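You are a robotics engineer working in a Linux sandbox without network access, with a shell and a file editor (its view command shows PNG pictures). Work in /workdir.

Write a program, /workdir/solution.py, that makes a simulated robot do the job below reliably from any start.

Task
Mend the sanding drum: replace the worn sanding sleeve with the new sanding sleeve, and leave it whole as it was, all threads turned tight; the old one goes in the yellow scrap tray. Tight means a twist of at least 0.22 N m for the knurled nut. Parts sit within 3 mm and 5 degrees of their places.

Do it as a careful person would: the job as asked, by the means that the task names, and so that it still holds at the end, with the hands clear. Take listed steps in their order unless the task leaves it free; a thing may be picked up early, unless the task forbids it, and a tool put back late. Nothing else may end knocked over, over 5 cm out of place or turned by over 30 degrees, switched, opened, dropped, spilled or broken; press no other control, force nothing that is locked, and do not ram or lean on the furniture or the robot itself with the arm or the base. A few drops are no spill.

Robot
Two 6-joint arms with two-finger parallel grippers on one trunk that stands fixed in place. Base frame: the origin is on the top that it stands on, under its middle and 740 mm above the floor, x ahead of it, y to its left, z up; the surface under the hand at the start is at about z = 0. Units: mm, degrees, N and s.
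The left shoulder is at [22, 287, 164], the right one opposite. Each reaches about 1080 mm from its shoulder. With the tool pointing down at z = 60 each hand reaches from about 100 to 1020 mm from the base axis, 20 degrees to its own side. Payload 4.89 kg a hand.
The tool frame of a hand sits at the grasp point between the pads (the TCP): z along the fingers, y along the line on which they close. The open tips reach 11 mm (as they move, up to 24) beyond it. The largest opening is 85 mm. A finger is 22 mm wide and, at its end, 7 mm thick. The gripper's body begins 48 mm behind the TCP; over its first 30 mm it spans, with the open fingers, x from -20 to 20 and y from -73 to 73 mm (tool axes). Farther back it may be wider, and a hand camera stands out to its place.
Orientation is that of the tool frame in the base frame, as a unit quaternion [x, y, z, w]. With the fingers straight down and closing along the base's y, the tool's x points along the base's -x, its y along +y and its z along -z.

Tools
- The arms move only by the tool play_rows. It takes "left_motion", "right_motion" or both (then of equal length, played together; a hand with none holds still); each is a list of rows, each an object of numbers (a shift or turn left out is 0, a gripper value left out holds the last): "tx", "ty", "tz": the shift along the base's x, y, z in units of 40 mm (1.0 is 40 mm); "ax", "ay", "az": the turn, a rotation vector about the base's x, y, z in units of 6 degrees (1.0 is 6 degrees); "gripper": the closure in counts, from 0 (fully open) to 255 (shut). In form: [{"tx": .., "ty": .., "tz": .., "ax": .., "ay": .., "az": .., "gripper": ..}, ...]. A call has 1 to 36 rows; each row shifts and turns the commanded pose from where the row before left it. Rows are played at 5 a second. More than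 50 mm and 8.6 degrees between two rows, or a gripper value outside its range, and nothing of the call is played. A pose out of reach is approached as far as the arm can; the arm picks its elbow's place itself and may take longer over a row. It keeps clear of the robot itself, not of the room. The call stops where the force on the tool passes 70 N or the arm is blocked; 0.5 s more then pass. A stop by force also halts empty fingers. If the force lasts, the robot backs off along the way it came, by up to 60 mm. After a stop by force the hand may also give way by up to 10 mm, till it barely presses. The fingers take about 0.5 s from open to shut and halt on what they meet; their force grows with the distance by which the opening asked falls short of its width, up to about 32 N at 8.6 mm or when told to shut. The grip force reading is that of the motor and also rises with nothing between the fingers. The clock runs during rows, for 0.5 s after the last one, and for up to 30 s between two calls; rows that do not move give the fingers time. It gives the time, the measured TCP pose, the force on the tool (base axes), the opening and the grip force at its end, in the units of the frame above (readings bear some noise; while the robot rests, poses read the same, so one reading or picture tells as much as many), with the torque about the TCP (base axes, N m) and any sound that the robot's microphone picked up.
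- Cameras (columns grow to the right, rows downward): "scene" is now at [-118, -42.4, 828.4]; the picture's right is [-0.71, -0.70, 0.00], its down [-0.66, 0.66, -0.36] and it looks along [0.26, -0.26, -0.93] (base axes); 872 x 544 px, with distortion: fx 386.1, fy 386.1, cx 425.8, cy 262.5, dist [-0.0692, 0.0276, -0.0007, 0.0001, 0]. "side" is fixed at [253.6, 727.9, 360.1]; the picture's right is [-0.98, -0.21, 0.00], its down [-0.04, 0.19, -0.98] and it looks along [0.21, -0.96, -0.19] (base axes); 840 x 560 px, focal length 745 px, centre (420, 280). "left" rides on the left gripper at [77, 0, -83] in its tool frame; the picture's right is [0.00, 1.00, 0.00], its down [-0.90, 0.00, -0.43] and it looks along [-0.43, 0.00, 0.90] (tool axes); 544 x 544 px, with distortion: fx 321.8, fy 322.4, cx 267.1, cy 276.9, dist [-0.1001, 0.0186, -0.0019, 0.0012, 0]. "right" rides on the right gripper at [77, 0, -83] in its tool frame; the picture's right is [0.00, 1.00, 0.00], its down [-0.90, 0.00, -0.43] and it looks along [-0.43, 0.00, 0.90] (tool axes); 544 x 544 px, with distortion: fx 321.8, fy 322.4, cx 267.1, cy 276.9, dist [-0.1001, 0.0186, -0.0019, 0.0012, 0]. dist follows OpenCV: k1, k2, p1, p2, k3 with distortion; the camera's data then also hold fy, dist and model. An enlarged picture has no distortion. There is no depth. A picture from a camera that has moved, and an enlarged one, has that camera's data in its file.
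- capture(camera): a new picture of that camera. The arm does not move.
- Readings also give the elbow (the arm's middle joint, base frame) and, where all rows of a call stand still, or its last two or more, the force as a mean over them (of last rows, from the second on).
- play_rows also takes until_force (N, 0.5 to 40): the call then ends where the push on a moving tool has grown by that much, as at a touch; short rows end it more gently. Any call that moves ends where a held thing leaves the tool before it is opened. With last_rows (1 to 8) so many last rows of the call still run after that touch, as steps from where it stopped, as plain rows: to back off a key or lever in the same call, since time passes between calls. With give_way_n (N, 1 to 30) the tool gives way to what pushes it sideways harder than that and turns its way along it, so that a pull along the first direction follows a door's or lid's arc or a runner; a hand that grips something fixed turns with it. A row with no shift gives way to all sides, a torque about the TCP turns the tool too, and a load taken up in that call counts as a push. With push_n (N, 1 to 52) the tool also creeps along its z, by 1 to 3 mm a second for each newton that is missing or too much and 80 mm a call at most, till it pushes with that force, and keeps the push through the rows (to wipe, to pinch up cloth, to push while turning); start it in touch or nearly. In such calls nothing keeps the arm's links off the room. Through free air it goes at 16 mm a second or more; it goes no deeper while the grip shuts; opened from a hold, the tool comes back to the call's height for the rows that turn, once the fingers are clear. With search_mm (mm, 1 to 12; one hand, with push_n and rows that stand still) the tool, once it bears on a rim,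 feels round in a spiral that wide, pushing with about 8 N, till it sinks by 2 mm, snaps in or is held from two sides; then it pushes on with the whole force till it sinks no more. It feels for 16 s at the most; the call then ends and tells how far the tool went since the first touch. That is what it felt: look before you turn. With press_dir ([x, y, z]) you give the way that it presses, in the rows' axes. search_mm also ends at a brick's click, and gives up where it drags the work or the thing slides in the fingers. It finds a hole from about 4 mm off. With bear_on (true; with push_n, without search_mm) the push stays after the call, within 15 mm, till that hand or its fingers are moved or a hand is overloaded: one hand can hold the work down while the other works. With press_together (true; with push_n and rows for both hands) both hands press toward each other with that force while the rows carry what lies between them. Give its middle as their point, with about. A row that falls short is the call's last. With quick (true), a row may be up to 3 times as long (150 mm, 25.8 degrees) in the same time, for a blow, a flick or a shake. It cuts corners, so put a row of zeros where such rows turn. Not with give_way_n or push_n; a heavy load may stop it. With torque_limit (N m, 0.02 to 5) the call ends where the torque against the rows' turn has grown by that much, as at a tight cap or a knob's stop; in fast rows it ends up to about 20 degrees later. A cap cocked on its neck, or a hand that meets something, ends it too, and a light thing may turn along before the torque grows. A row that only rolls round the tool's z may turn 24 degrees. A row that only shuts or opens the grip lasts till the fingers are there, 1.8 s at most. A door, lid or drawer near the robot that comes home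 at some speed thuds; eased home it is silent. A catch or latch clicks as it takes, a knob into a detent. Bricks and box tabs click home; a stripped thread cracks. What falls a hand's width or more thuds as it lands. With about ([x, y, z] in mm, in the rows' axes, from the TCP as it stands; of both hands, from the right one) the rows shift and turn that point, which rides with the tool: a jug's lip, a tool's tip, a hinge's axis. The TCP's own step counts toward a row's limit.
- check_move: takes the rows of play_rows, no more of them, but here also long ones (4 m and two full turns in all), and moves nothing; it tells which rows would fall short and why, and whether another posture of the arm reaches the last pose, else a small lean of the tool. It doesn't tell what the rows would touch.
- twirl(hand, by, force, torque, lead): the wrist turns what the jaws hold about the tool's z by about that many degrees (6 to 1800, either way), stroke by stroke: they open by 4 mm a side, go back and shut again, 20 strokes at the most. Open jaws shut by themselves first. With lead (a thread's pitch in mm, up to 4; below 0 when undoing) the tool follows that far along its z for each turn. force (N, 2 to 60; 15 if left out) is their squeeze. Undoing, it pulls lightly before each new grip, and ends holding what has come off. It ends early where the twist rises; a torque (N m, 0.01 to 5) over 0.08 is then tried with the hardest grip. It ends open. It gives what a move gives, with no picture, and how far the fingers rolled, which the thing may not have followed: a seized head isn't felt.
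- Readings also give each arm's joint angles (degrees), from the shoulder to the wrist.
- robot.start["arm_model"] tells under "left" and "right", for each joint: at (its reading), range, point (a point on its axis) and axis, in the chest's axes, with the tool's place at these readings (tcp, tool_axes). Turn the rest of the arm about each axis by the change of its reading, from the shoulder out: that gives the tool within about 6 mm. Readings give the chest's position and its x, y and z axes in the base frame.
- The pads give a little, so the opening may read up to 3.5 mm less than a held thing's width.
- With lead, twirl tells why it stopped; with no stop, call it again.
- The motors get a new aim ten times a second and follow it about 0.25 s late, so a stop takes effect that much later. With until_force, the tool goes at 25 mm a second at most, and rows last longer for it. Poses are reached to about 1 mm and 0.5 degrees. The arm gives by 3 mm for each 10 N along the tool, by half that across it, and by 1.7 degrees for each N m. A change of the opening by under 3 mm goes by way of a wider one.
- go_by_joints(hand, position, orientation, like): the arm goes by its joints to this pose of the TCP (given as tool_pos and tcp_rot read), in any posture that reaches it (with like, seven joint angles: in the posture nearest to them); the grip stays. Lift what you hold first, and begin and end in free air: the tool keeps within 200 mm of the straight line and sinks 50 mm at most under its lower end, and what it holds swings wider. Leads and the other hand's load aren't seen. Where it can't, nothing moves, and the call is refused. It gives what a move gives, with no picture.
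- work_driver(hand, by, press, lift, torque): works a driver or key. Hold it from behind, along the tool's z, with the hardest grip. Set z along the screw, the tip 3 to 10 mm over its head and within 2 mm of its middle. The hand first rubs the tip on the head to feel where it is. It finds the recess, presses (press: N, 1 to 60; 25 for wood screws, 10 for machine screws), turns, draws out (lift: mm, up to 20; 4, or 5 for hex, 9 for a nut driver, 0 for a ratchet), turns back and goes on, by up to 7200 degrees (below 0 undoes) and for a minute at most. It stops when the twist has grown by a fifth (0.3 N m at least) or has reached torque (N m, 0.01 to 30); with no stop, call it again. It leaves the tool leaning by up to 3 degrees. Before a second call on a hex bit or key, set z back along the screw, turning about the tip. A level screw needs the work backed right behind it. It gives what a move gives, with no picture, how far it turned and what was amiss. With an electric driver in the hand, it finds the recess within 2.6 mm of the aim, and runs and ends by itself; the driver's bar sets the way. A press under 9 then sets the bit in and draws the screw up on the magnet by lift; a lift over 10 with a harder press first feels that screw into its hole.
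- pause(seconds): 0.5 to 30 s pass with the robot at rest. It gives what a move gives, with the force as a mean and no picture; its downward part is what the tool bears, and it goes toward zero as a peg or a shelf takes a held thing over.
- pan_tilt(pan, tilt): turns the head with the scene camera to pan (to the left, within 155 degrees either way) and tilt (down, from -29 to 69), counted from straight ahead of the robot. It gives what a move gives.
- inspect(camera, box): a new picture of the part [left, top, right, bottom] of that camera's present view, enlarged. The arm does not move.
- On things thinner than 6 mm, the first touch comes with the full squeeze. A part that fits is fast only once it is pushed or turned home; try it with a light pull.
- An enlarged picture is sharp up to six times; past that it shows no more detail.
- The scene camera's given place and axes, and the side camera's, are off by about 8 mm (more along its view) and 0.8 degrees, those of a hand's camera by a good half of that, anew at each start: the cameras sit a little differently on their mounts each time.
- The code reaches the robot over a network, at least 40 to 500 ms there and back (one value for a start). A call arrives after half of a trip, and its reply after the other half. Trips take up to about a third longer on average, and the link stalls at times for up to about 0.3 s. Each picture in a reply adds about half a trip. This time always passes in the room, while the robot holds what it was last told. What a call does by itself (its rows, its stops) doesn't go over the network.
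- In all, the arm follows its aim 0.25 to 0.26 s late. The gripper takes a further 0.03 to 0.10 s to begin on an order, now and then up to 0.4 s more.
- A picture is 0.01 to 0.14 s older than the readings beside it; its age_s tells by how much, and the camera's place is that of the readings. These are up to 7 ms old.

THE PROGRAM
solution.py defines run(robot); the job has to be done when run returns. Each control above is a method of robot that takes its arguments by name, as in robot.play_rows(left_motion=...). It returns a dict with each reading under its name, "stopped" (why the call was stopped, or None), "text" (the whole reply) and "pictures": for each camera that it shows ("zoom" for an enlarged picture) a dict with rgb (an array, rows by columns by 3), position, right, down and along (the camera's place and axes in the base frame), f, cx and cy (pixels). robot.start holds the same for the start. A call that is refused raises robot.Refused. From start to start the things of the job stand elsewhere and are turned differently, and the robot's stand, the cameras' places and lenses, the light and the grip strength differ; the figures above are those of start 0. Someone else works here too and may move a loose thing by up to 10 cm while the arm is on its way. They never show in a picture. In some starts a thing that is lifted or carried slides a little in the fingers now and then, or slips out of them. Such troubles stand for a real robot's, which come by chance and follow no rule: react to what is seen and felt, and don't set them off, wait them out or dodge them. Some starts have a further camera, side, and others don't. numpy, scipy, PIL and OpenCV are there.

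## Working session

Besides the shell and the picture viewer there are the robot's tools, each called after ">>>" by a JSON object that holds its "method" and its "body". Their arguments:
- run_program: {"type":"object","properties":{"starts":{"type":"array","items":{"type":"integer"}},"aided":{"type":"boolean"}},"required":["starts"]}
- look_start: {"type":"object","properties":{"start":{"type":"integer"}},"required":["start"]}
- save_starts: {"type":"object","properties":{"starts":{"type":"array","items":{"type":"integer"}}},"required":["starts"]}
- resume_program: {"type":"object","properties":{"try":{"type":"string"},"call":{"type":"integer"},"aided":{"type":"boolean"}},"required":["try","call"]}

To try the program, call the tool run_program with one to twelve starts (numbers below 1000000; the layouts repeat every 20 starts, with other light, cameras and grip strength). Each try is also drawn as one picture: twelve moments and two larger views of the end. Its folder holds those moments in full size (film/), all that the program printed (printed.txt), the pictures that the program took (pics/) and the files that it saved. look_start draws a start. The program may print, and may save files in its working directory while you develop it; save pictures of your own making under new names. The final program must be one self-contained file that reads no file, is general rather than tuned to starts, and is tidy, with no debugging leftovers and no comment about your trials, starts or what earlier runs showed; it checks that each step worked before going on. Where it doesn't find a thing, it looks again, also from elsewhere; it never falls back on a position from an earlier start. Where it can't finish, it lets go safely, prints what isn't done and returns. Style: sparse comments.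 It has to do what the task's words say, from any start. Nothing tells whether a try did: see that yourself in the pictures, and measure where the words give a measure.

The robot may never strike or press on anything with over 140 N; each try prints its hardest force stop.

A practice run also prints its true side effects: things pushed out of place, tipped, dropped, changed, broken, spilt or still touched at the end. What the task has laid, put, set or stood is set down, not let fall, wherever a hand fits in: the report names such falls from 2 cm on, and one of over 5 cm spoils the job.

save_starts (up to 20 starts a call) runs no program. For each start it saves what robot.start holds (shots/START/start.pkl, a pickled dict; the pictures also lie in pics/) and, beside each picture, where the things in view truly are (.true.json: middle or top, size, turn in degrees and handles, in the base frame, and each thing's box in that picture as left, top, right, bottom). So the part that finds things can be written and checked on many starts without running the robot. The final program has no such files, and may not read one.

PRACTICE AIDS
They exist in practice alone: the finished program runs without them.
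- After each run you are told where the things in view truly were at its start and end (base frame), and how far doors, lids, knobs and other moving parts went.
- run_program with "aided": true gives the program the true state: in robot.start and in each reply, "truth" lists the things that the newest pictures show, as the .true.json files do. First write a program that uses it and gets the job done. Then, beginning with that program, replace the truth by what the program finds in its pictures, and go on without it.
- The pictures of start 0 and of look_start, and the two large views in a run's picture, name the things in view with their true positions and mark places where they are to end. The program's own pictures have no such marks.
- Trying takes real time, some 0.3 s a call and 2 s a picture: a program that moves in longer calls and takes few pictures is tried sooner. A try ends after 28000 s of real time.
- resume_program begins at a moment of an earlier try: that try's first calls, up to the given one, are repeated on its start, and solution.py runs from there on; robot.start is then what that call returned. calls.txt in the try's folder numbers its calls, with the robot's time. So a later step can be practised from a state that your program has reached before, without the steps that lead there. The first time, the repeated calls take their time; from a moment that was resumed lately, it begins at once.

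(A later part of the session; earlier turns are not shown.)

View /workdir/v/a.png

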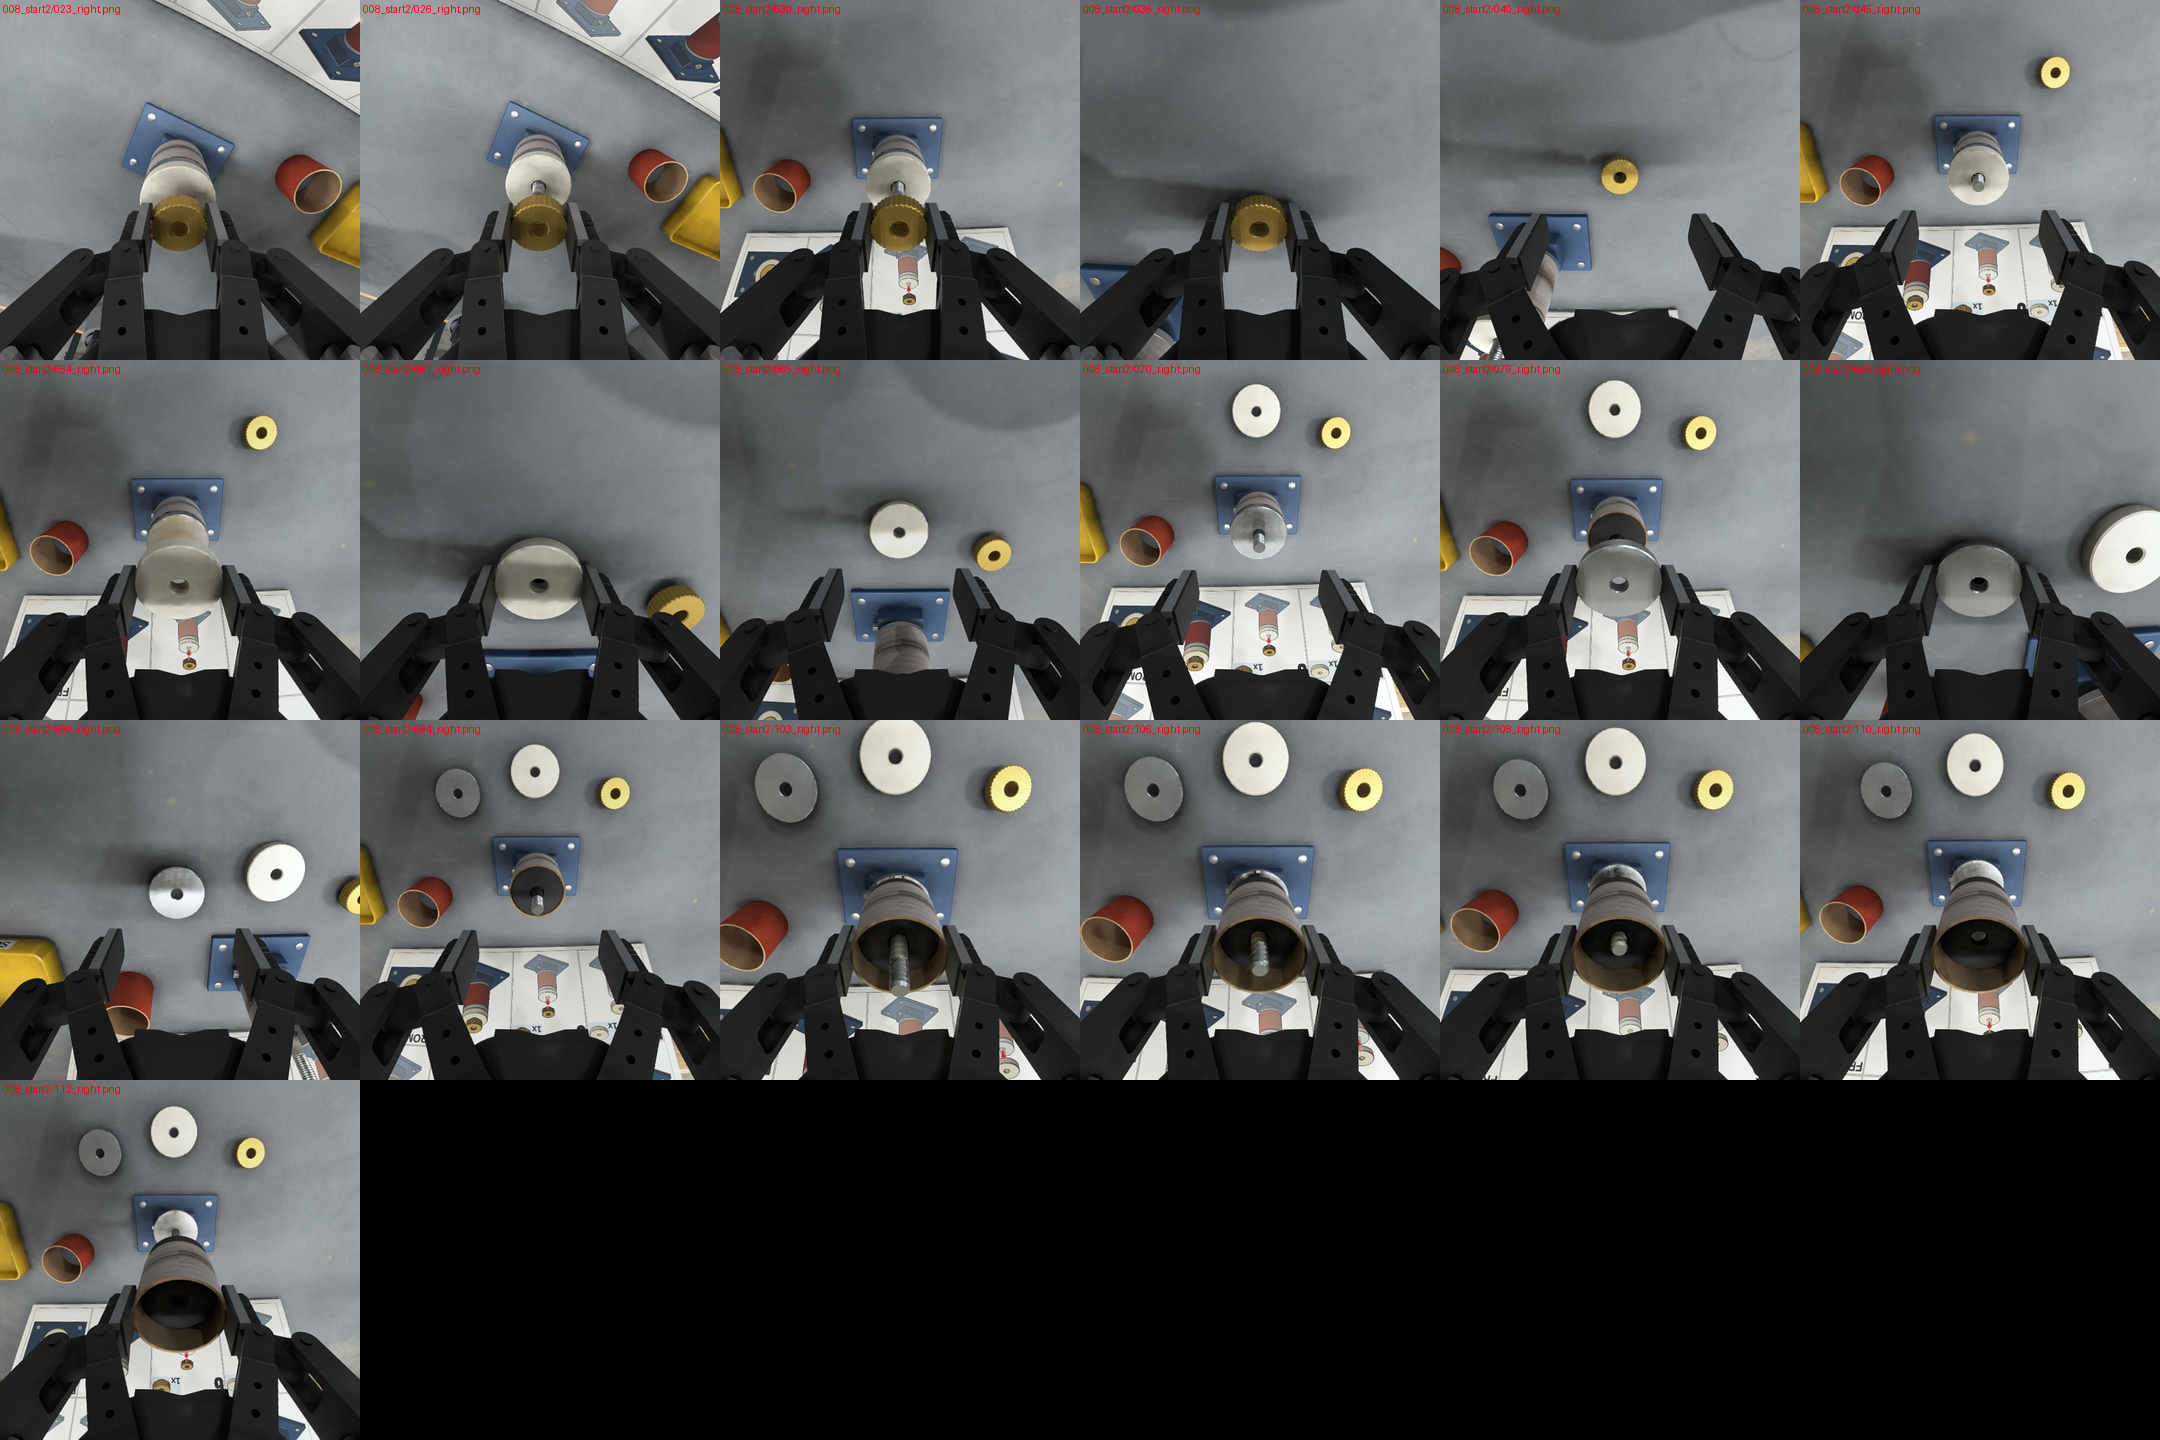

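View /workdir/v/b.png

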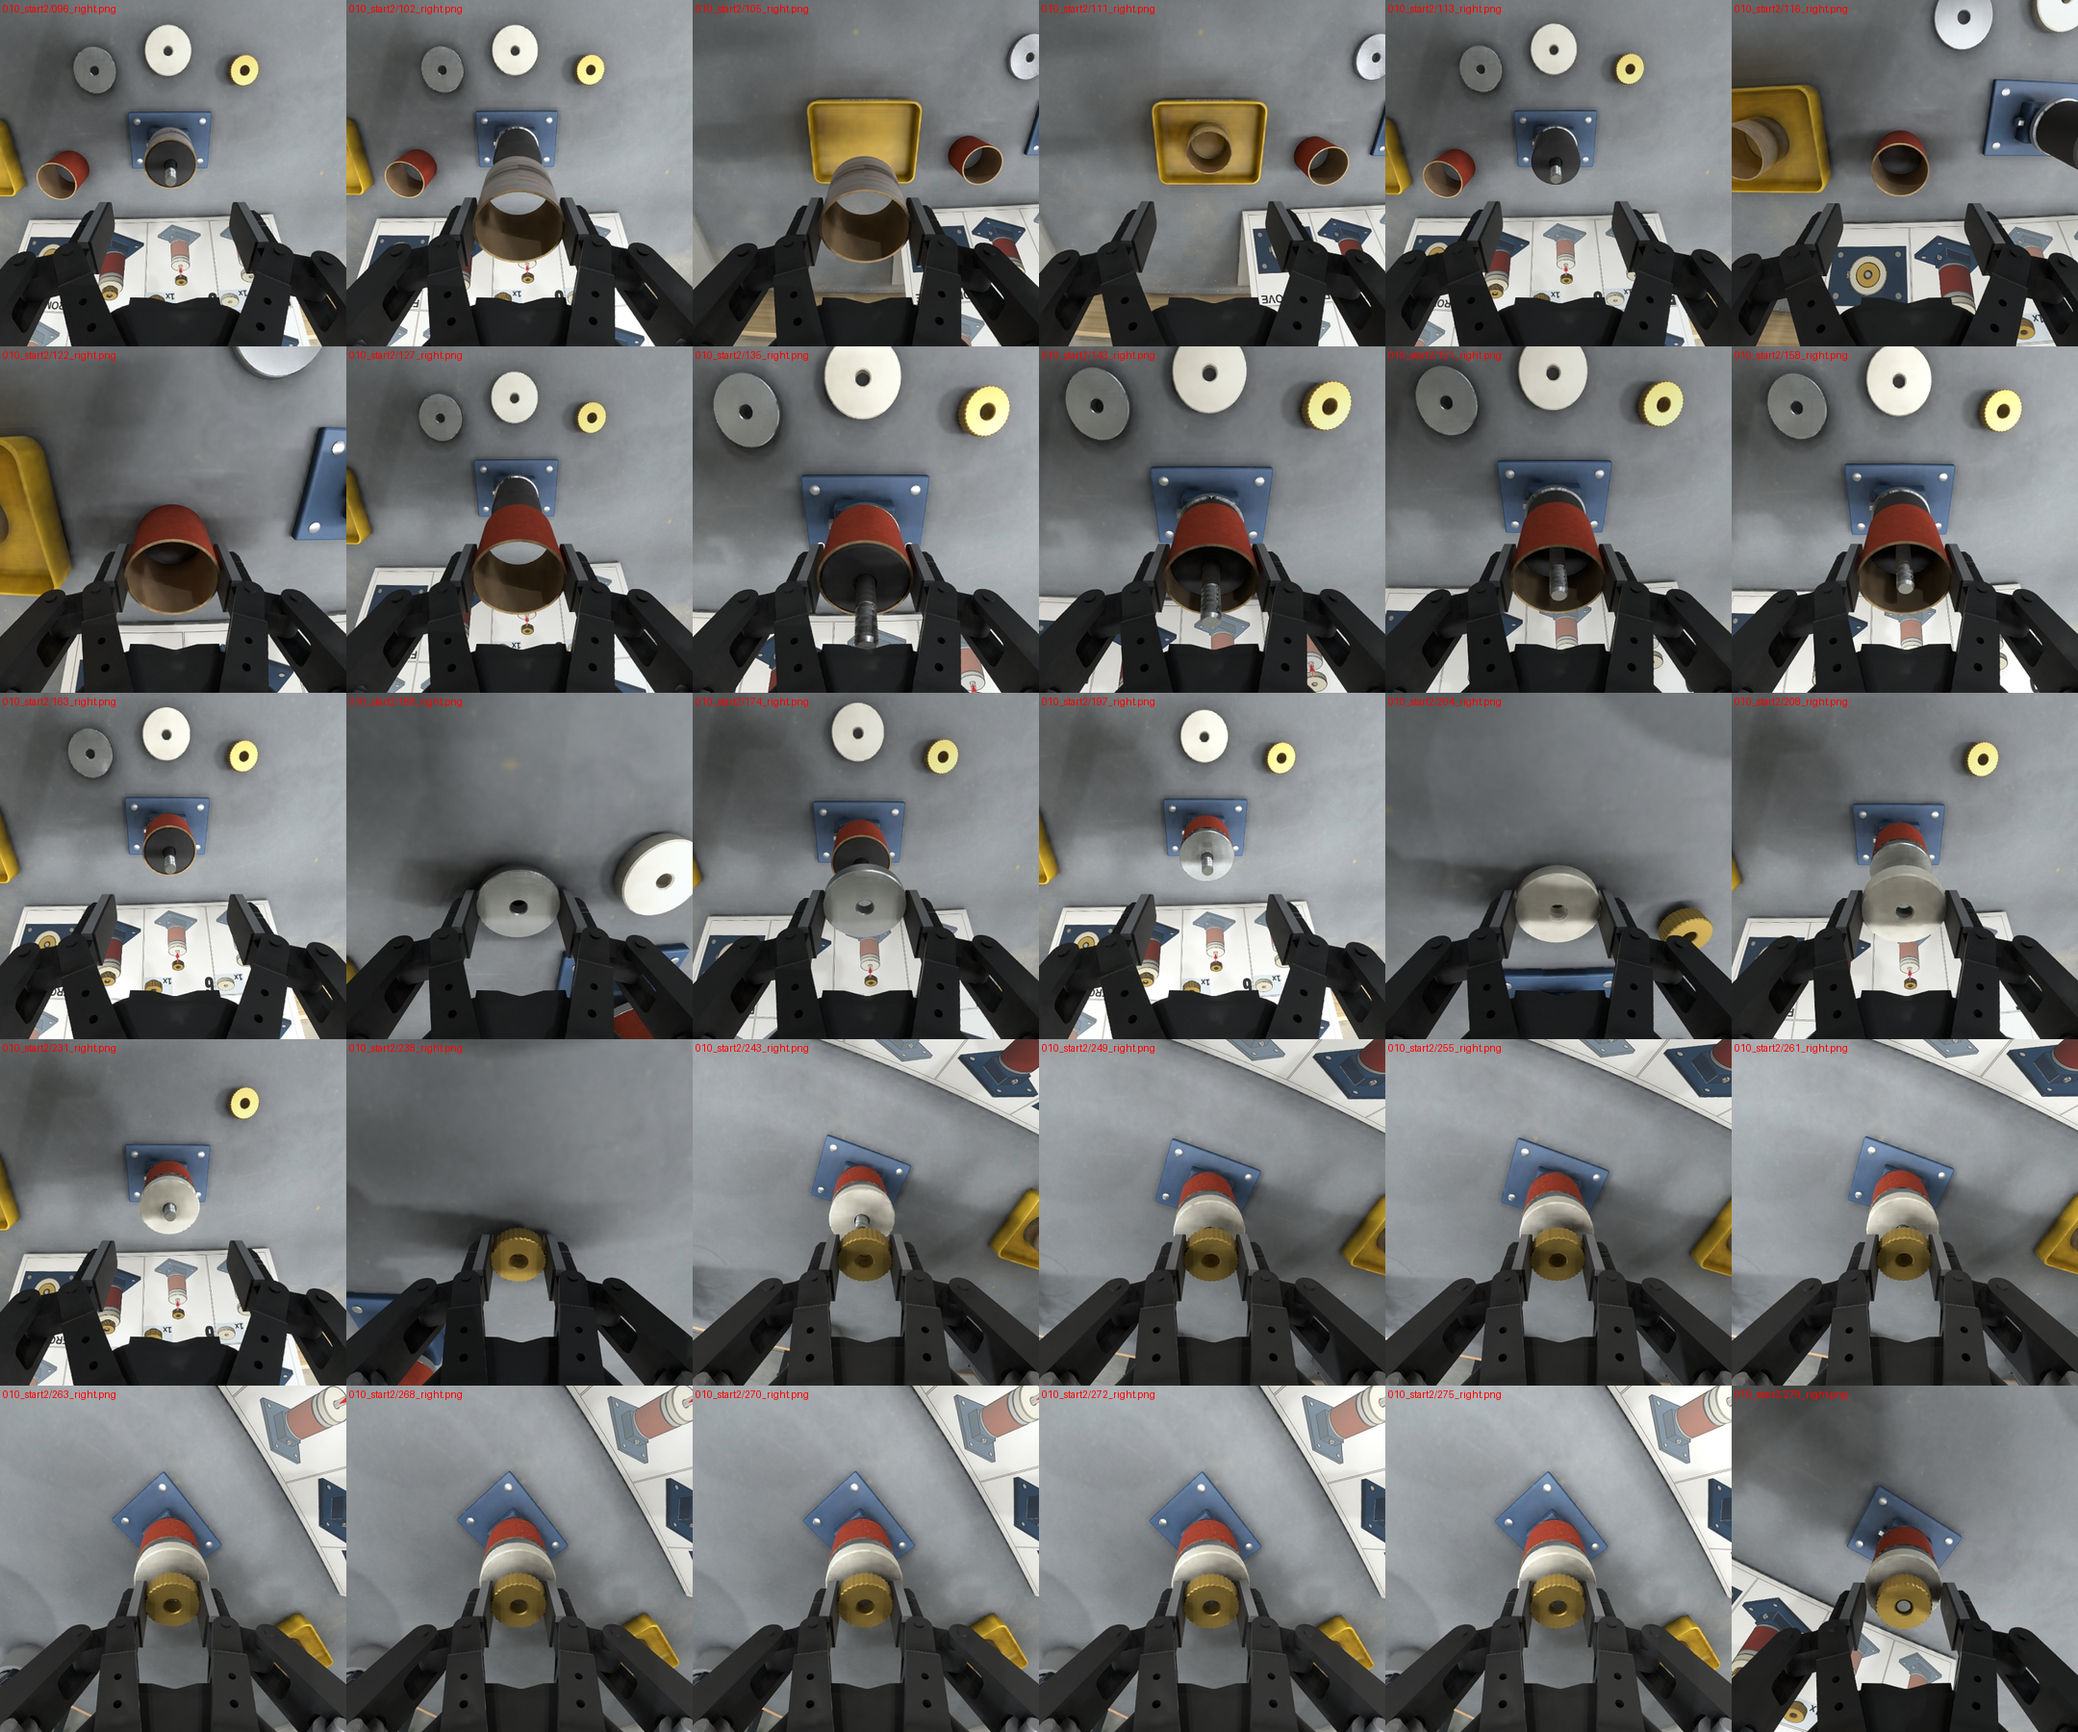

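```bash
cd /workdir && ls runs/008_start2 runs/008_start2/pics | head -30; cat runs/008_start2/pics/065_right.json; echo; cat runs/008_start2/pics/066_zoom.json; echo; cat runs/008_start2/printed.txt | cut -c1-220 | head -90
```

```text
runs/008_start2:
calls.txt
film
film.png
pics
printed.txt
solution.py

runs/008_start2/pics:
000_left.json
000_left.png
000_right.json
000_right.png
000_scene.json
000_scene.png
000_side.json
000_side.png
023_right.json
023_right.png
024_zoom.json
024_zoom.png
026_right.json
026_right.png
027_zoom.json
027_zoom.png
030_right.json
030_right.png
031_zoom.json
031_zoom.png
036_right.json
{"position": [164.5, 28.0, 183.1], "right": [0.0022, 1.0, 0.0009], "down": [0.9022, -0.0024, 0.4314], "along": [0.4314, -0.0001, -0.9022], "f": 321.8, "cx": 267.1, "cy": 276.9, "fy": 322.4, "dist": [-0.1001, 0.0186, -0.0019, 0.0012, 0], "model": "radial", "age_s": 0.099}
{"position": [164.4, 28.0, 183.1], "right": [0.0022, 1.0, 0.0008], "down": [0.9022, -0.0023, 0.4313], "along": [0.4313, -0.0002, -0.9022], "f": 852.6, "cx": 272.8, "cy": 207.6, "age_s": 0.102}
play_  err [-0.3  1.  -0. ] t=2.1 p=449.7 401.0 380.0 e=-0.3 -0.2 0.0 F=0.1 -0.3 -0.4 M=0.04 0.03 0.03 w=85.3 ff=0.0  
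play_  err [-1.8 -1.9  2.2] t=4.6 p=348.2 30.1 342.2 e=-0.2 -0.1 0.0 F=-0.2 0.4 0.1 M=0.01 -0.03 0.0 w=85.1 ff=0.1  
play_  err [-0.3  0.5 -0.4] t=6.0 p=349.7 32.5 184.6 e=-0.1 0.1 -0.0 F=0.1 -0.5 0.6 M=-0.01 -0.01 0.0 w=52.1 ff=0.0  
play_  err [-0.4  0.4  0. ] t=7.9 p=349.6 32.4 185.0 e=-0.2 -0.2 -125.3 F=-0.4 0.0 0.0 M=-0.01 0.0 -0.01 w=52.1 ff=0.0  
play_  err [-0.2  0.2  1.4] t=9.6 p=349.8 32.2 141.4 e=-0.2 -0.2 -125.0 F=-0.5 -0.6 0.1 M=0.02 -0.01 -0.02 w=52.1 ff=0.0  
play_  err [-0.4  0.3  1.3] t=10.7 p=349.8 32.1 139.9 e=-0.2 -0.2 -125.0 F=0.2 0.2 0.3 M=0.02 -0.02 0.0 w=52.1 ff=0.1  
play_  err [-0.2  0.1  1.6] t=12.0 p=350.0 31.9 140.2 e=0.1 0.1 -125.1 F=0.0 1.2 0.2 M=-0.01 -0.02 0.06 w=33.7 ff=30.4  
play_  err [-0.3  0.1 -1.3] t=15.9 p=349.9 31.9 141.4 e=0.1 0.2 -154.7 F=4.1 0.2 -5.1 M=0.07 0.0 -0.04 w=33.7 ff=29.9  
rise 1.200000000000017 1.3458333333333599
play_  err [ 0.4  0.5 -2.5] t=24.0 p=350.6 32.3 141.4 e=0.0 0.1 -154.7 F=5.3 0.8 -7.6 M=0.08 -0.03 -0.03 w=33.7 ff=30.6  
rise 0.0 2.491666666666731
play_  err [-0.1  0.2 -2.1] t=32.3 p=350.1 32.0 142.9 e=-0.1 0.2 -155.0 F=1.9 0.9 -8.7 M=0.03 -0.02 0.05 w=33.7 ff=30.9  
rise 1.5 2.1375000000001023
play_  err [ 0.   0.2 -1.8] t=40.4 p=350.2 32.0 144.4 e=-0.1 0.0 -155.0 F=1.2 0.4 -9.5 M=0.03 -0.02 0.02 w=33.7 ff=30.5  
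rise 1.5 1.7833333333334735
play_  err [-0.1  0.3 -1.5] t=48.5 p=350.1 32.1 145.8 e=-0.0 -0.1 -155.0 F=0.5 -1.4 -5.9 M=0.02 -0.03 0.05 w=33.7 ff=31.0  
rise 1.4000000000000057 1.529166666666839
play_  err [-0.3  0.2 -1.3] t=56.5 p=349.9 32.0 147.2 e=0.0 0.0 -154.7 F=5.4 1.3 -7.2 M=0.04 0.0 -0.06 w=33.7 ff=29.8  
rise 1.3999999999999773 1.275000000000233
play_  err [-0.7 -0.4  1.2] t=64.6 p=349.5 31.4 150.8 e=0.0 0.1 -154.9 F=0.0 0.9 -0.6 M=0.05 0.0 -0.02 w=33.7 ff=30.9  
rise 3.6000000000000227 -1.1791666666664185
   TRUTH {'name': 'knurled nut', 'centre': [350.0, 31.0, 134.0], 'yaw': 62.0, 'tilt': 0, 'size': [34.0, 34.0, 18.0]}
play_ {'until_force': 8} err [-0.7  0.2  1. ] t=67.5 p=349.3 32.2 176.0 e=0.0 0.1 -155.0 F=0.1 -0.9 -0.8 M=0.01 0.02 0.0 w=33.7 ff=31.1  
   TRUTH {'name': 'knurled nut', 'centre': [350.0, 32.0, 160.0], 'yaw': 62.0, 'tilt': 0, 'size': [34.0, 34.0, 18.0]}
play_  err [-0.7  0.1  1.5] t=70.9 p=349.3 32.1 176.5 e=0.0 0.0 -0.2 F=-0.3 -0.1 -1.0 M=-0.04 0.0 -0.03 w=33.7 ff=31.0  
   TRUTH {'name': 'knurled nut', 'centre': [349.0, 32.0, 160.0], 'yaw': -143.0, 'tilt': 0, 'size': [34.0, 34.0, 18.0]}
play_  err [-1.1  0.9  1.6] t=73.1 p=258.9 120.9 176.6 e=0.0 0.0 -0.1 F=-0.5 0.0 -0.3 M=0.03 0.0 0.0 w=33.7 ff=31.0  
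play_  err [-0.6  2.6  2.5] t=75.0 p=259.4 122.6 42.5 e=0.0 -0.1 -0.1 F=0.0 -0.4 -0.8 M=-0.06 0.02 0.01 w=33.7 ff=31.0  
play_ {'until_force': 3} err [ 0.5  0.6 10.6] t=77.2 p=260.5 120.6 25.6 e=0.0 -0.1 -0.1 F=0.2 0.0 -0.5 M=-0.02 -0.01 -0.01 w=33.7 ff=30.8 stopped in row 8 (right hand): the force on the tool changed by as much as was ask
   TRUTH {'name': 'knurled nut', 'centre': [260.0, 121.0, 9.0], 'yaw': -143.0, 'tilt': 0, 'size': [34.0, 34.0, 18.0]}
play_  err [-0.1  0.   0. ] t=78.9 p=260.4 120.6 25.6 e=0.0 -0.1 -0.1 F=-0.2 0.5 -0.4 M=0.0 0.03 -0.03 w=51.8 ff=0.2  
play_  err [ 0.  -0.8  0.5] t=80.4 p=260.0 119.2 100.5 e=0.0 -0.1 -0.1 F=0.7 0.5 0.0 M=-0.02 -0.03 0.02 w=85.0 ff=0.0  
   TRUTH {'name': 'knurled nut', 'centre': [260.0, 121.0, 9.0], 'yaw': -143.0, 'tilt': 0, 'size': [34.0, 34.0, 18.0]}
play_  err [-2.1 -1.3  1.3] t=82.2 p=257.9 118.7 191.3 e=0.0 -0.1 -0.1 F=-0.2 -0.1 -0.4 M=0.0 0.0 0.03 w=75.3 ff=0.1  
play_  err [ 0.7 -0.2  0.3] t=84.1 p=350.7 31.8 190.3 e=0.0 -0.1 -0.1 F=-0.7 0.1 -0.1 M=0.0 0.03 -0.01 w=75.3 ff=0.0  
   TRUTH {'name': 'guide disc', 'centre': [350.0, 32.0, 107.0], 'yaw': -90.0, 'tilt': 0, 'size': [54.0, 54.0, 12.0]}
play_  err [-0.6 -1.4  0.1] t=86.7 p=349.4 30.6 123.6 e=0.0 -0.1 -0.1 F=0.9 0.6 -0.3 M=0.01 0.0 0.0 w=75.3 ff=0.2  
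play_  err [-0.4 -0.8  0.2] t=87.8 p=350.2 32.6 123.6 e=0.0 -0.1 -0.1 F=-0.1 0.3 -0.2 M=-0.01 -0.03 -0.02 w=75.3 ff=0.0  
play_  err [-0.2 -1.3  0.5] t=88.9 p=350.2 31.5 123.8 e=0.0 -0.1 -0.1 F=-0.5 0.1 0.3 M=0.0 0.03 -0.01 w=75.3 ff=0.1  
play_  err [-0.  -1.8 -0.4] t=90.0 p=350.2 31.5 122.6 e=0.0 -0.1 -0.1 F=0.5 0.3 -0.8 M=0.02 0.01 0.02 w=75.3 ff=0.1  
play_  err [ 0.1 -1.6  0.1] t=91.8 p=350.3 31.7 123.1 e=0.1 -0.1 -0.1 F=0.3 -0.5 0.3 M=0.03 -0.03 -0.01 w=53.8 ff=30.8  
play_ {'until_force': 10} err [-0.6 -0.1 -0.2] t=94.9 p=349.4 31.9 169.8 e=0.0 -0.1 -0.1 F=-0.3 0.8 0.1 M=0.02 -0.02 0.0 w=53.8 ff=30.7  
   TRUTH {'name': 'guide disc', 'centre': [349.0, 32.0, 154.0], 'yaw': -90.0, 'tilt': 0, 'size': [54.0, 54.0, 12.0]}
play_  err [-0.3 -1.1 -0.9] t=96.9 p=239.7 28.9 169.1 e=0.0 0.0 -0.1 F=-0.4 -0.3 -1.0 M=0.05 0.0 0.05 w=53.8 ff=30.8  
play_  err [ 0.7 -0.1  0.4] t=98.8 p=240.7 29.9 35.4 e=0.1 -0.1 -0.1 F=0.1 0.3 -1.0 M=-0.02 0.0 0.03 w=53.8 ff=30.6  
play_ {'until_force': 3} err [-0.7 -0.1 10.1] t=100.7 p=239.3 29.9 22.1 e=0.0 -0.1 -0.1 F=-0.2 0.0 0.1 M=0.01 0.0 0.0 w=53.8 ff=30.7 stopped in row 6 (right hand): the force on the tool changed by as much as was asked; t
   TRUTH {'name': 'guide disc', 'centre': [239.0, 30.0, 6.0], 'yaw': -90.0, 'tilt': 0, 'size': [54.0, 54.0, 12.0]}
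play_  err [ 0.1  0.  -0.1] t=102.4 p=239.4 29.9 22.0 e=0.0 -0.1 -0.1 F=-0.7 0.1 -0.8 M=-0.03 0.0 0.01 w=68.8 ff=0.0  
play_  err [ 1.2 -1.1 -0.4] t=103.8 p=241.2 28.9 99.6 e=0.0 -0.1 -0.1 F=0.1 -0.1 1.1 M=-0.01 -0.04 0.01 w=68.8 ff=0.1  
   TRUTH {'name': 'guide disc', 'centre': [239.0, 30.0, 6.0], 'yaw': -90.0, 'tilt': 0, 'size': [54.0, 54.0, 12.0]}
play_  err [ 0.7 -1.6 -1.7] t=105.7 p=240.7 28.4 188.3 e=0.1 -0.1 -0.1 F=-0.2 0.5 -1.0 M=-0.03 -0.03 -0.02 w=74.7 ff=0.1  
play_  err [ 0.1 -0.8 -0.4] t=107.4 p=350.1 31.2 189.6 e=0.0 -0.1 -0.1 F=0.4 -0.2 -1.0 M=0.0 0.01 0.02 w=74.7 ff=0.0  
   TRUTH {'name': 'pressure plate', 'centre': [350.0, 32.0, 97.0], 'yaw': -90.0, 'tilt': 0, 'size': [53.0, 53.0, 9.0]}
play_  err [-0.   0.5  0.8] t=110.2 p=350.0 32.5 114.3 e=0.0 -0.1 -0.1 F=-0.6 0.0 0.1 M=-0.01 0.04 0.02 w=74.7 ff=0.1  
play_  err [0.3 0.1 0.7] t=111.3 p=350.3 31.6 113.4 e=0.0 -0.1 -0.1 F=-0.3 -0.2 -0.2 M=0.0 0.0 0.01 w=74.7 ff=0.0  
play_  err [0.3 0.8 0.4] t=112.4 p=350.0 32.7 113.2 e=0.0 -0.1 -0.1 F=0.5 0.4 -0.5 M=0.01 0.0 0.01 w=74.7 ff=0.0  
play_  err [0.2 0.3 0.1] t=113.5 p=349.9 31.5 113.2 e=0.0 -0.1 -0.1 F=-0.3 -0.2 -0.1 M=-0.02 0.02 -0.03 w=74.7 ff=0.0  
play_  err [0.2 0.3 0.4] t=114.8 p=349.9 31.5 113.5 e=0.1 -0.1 -0.1 F=0.6 -0.4 1.1 M=0.02 0.0 -0.02 w=52.8 ff=30.7  
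play_ {'until_force': 10} err [-0.9  0.8 -0.5] t=118.3 p=349.1 32.8 169.5 e=0.1 -0.1 -0.1 F=0.5 0.4 -0.1 M=0.0 0.04 -0.02 w=52.8 ff=30.2  
   TRUTH {'name': 'pressure plate', 'centre': [349.0, 33.0, 153.0], 'yaw': -90.0, 'tilt': 0, 'size': [53.0, 53.0, 9.0]}
play_  err [-1.2 -0.3 -0.4] t=120.3 p=258.8 -60.3 169.6 e=0.1 -0.1 -0.1 F=0.2 -0.1 -0.8 M=0.01 -0.04 0.02 w=52.8 ff=30.4  
play_  err [-1.  -0.4  0.3] t=122.2 p=259.0 -60.4 35.3 e=0.1 -0.1 -0.1 F=0.8 -0.4 -0.4 M=0.02 -0.02 0.01 w=52.8 ff=30.8  
play_ {'until_force': 3} err [-0.6 -0.3  9.4] t=124.2 p=259.4 -60.3 21.4 e=0.0 -0.1 -0.1 F=-0.9 -0.9 -1.0 M=-0.01 0.02 0.0 w=52.8 ff=30.5 stopped in row 7 (right hand): the force on the tool changed by as much as was ask
   TRUTH {'name': 'pressure plate', 'centre': [260.0, -60.0, 5.0], 'yaw': -90.0, 'tilt': 0, 'size': [53.0, 53.0, 9.0]}
play_  err [0.1 0.1 0.1] t=125.8 p=259.5 -60.2 21.5 e=0.1 -0.1 -0.1 F=0.4 -0.1 0.3 M=0.0 0.01 0.03 w=68.6 ff=0.0  
play_  err [-1.5  0.7  0.7] t=127.3 p=258.5 -59.3 100.7 e=0.1 -0.1 -0.1 F=-0.3 0.1 0.0 M=-0.01 0.0 0.01 w=68.6 ff=0.1  
   TRUTH {'name': 'pressure plate', 'centre': [260.0, -60.0, 5.0], 'yaw': -90.0, 'tilt': 0, 'size': [53.0, 53.0, 9.0]}
play_  err [0.4 2.2 1.1] t=129.2 p=260.4 -57.8 191.1 e=0.1 -0.2 -0.1 F=0.0 -0.3 0.7 M=0.04 0.01 -0.01 w=75.0 ff=0.0  
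play_  err [-0.6  0.7 -2.9] t=131.1 p=349.4 32.7 187.1 e=0.0 -0.1 -0.1 F=-0.1 -0.3 0.4 M=0.04 0.0 0.03 w=75.0 ff=0.1  
   TRUTH {'name': 'worn sanding sleeve', 'centre': [350.0, 32.0, 67.0], 'yaw': -90.0, 'tilt': 0, 'size': [55.0, 55.0, 49.0]}
play_  err [-0.4  0.1 -0.9] t=134.1 p=349.6 32.1 89.1 e=0.1 -0.1 -0.1 F=-0.2 0.5 -0.2 M=-0.02 -0.01 0.0 w=75.0 ff=0.0  
play_  err [-0.2  0.1 -1.8] t=135.2 p=350.2 32.0 89.1 e=0.0 -0.1 -0.1 F=0.9 0.1 0.8 M=-0.01 0.01 0.01 w=75.0 ff=0.0  
play_  err [-0.2  0.3 -1.4] t=136.3 p=350.0 32.2 90.4 e=0.1 -0.1 -0.1 F=0.0 0.3 0.1 M=0.0 -0.04 0.01 w=75.0 ff=0.0  
play_  err [-0.2  0.5 -1. ] t=137.4 p=350.0 32.2 90.4 e=0.1 -0.1 -0.1 F=-0.2 -1.4 -0.7 M=0.01 -0.01 0.01 w=75.0 ff=0.0  
play_  err [-0.3  0.5 -0.8] t=138.8 p=349.9 32.2 90.6 e=0.0 -0.1 -0.1 F=-0.7 -0.1 -0.4 M=0.02 -0.01 0.02 w=54.8 ff=30.7  
play_  err [-0.1  0.4 -0. ] t=140.5 p=350.1 32.1 106.4 e=0.0 -0.1 -0.1 F=0.5 0.3 -0.2 M=-0.02 0.0 -0.03 w=54.8 ff=30.6  
   TRUTH {'name': 'worn sanding sleeve', 'centre': [350.0, 32.0, 82.0], 'yaw': -90.0, 'tilt': 0, 'size': [55.0, 55.0, 49.0]}
{'name': 'rubber drum', 'centre': [350.0, 32.0, 67.0], 'yaw': -90.0, 'tilt': 0, 'size': [50.0, 50.0, 50.0]}
play_  err [-0.5  0.1 -1.7] t=142.5 p=349.7 31.8 119.7 e=0.0 -0.1 -0.1 F=0.1 0.2 -1.0 M=0.01 0.01 -0.01 w=53.7 ff=26.5  
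   TRUTH {'name': 'worn sanding sleeve', 'centre': [350.0, 32.0, 96.0], 'yaw': -90.0, 'tilt': 0, 'size': [55.0, 55.0, 49.0]}
{'name': 'rubber drum', 'centre': [350.0, 32.0, 77.0], 'yaw': -90.0, 'tilt': 0, 'size': [50.0, 50.0, 50.0]}
play_  err [ 0.5  0.2 -0.6] t=144.7 p=350.7 31.9 135.8 e=0.0 -0.1 -0.1 F=-0.4 0.7 -1.8 M=0.01 -0.01 0.04 w=53.7 ff=26.4  
   TRUTH {'name': 'worn sanding sleeve', 'centre': [350.0, 32.0, 112.0], 'yaw': -90.0, 'tilt': 0, 'size': [55.0, 55.0, 49.0]}
{'name': 'rubber drum', 'centre': [350.0, 32.0, 93.0], 'yaw': -90.0, 'tilt': 0, 'size': [50.0, 50.0, 50.0]}
play_  err [ 0.   0.7 -0.2] t=146.6 p=350.2 32.4 151.2 e=0.0 -0.1 -0.1 F=-0.6 0.2 -1.2 M=0.02 0.01 0.0 w=53.7 ff=27.1  
   TRUTH {'name': 'worn sanding sleeve', 'centre': [350.0, 32.0, 127.0], 'yaw': -90.0, 'tilt': 0, 'size': [55.0, 55.0, 49.0]}
{'name': 'rubber drum', 'centre': [350.0, 32.0, 109.0], 'yaw': -90.0, 'tilt': 0, 'size': [50.0, 50.0, 50.0]}
play_  err [ 0.1  2.  -1. ] t=149.0 p=350.1 34.0 199.0 e=0.0 -0.1 -0.1 F=0.4 -0.7 -1.9 M=-0.01 0.02 0.02 w=53.7 ff=27.0  
   TRUTH {'name': 'worn sanding sleeve', 'centre': [350.0, 34.0, 175.0], 'yaw': -90.0, 'tilt': 1, 'size': [55.0, 55.0, 49.0]}
{'name': 'rubber drum', 'centre': [350.0, 34.0, 156.0], 'yaw': -89.0, 'tilt': 1, 'size': [50.0, 50.0, 50.0]}
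```

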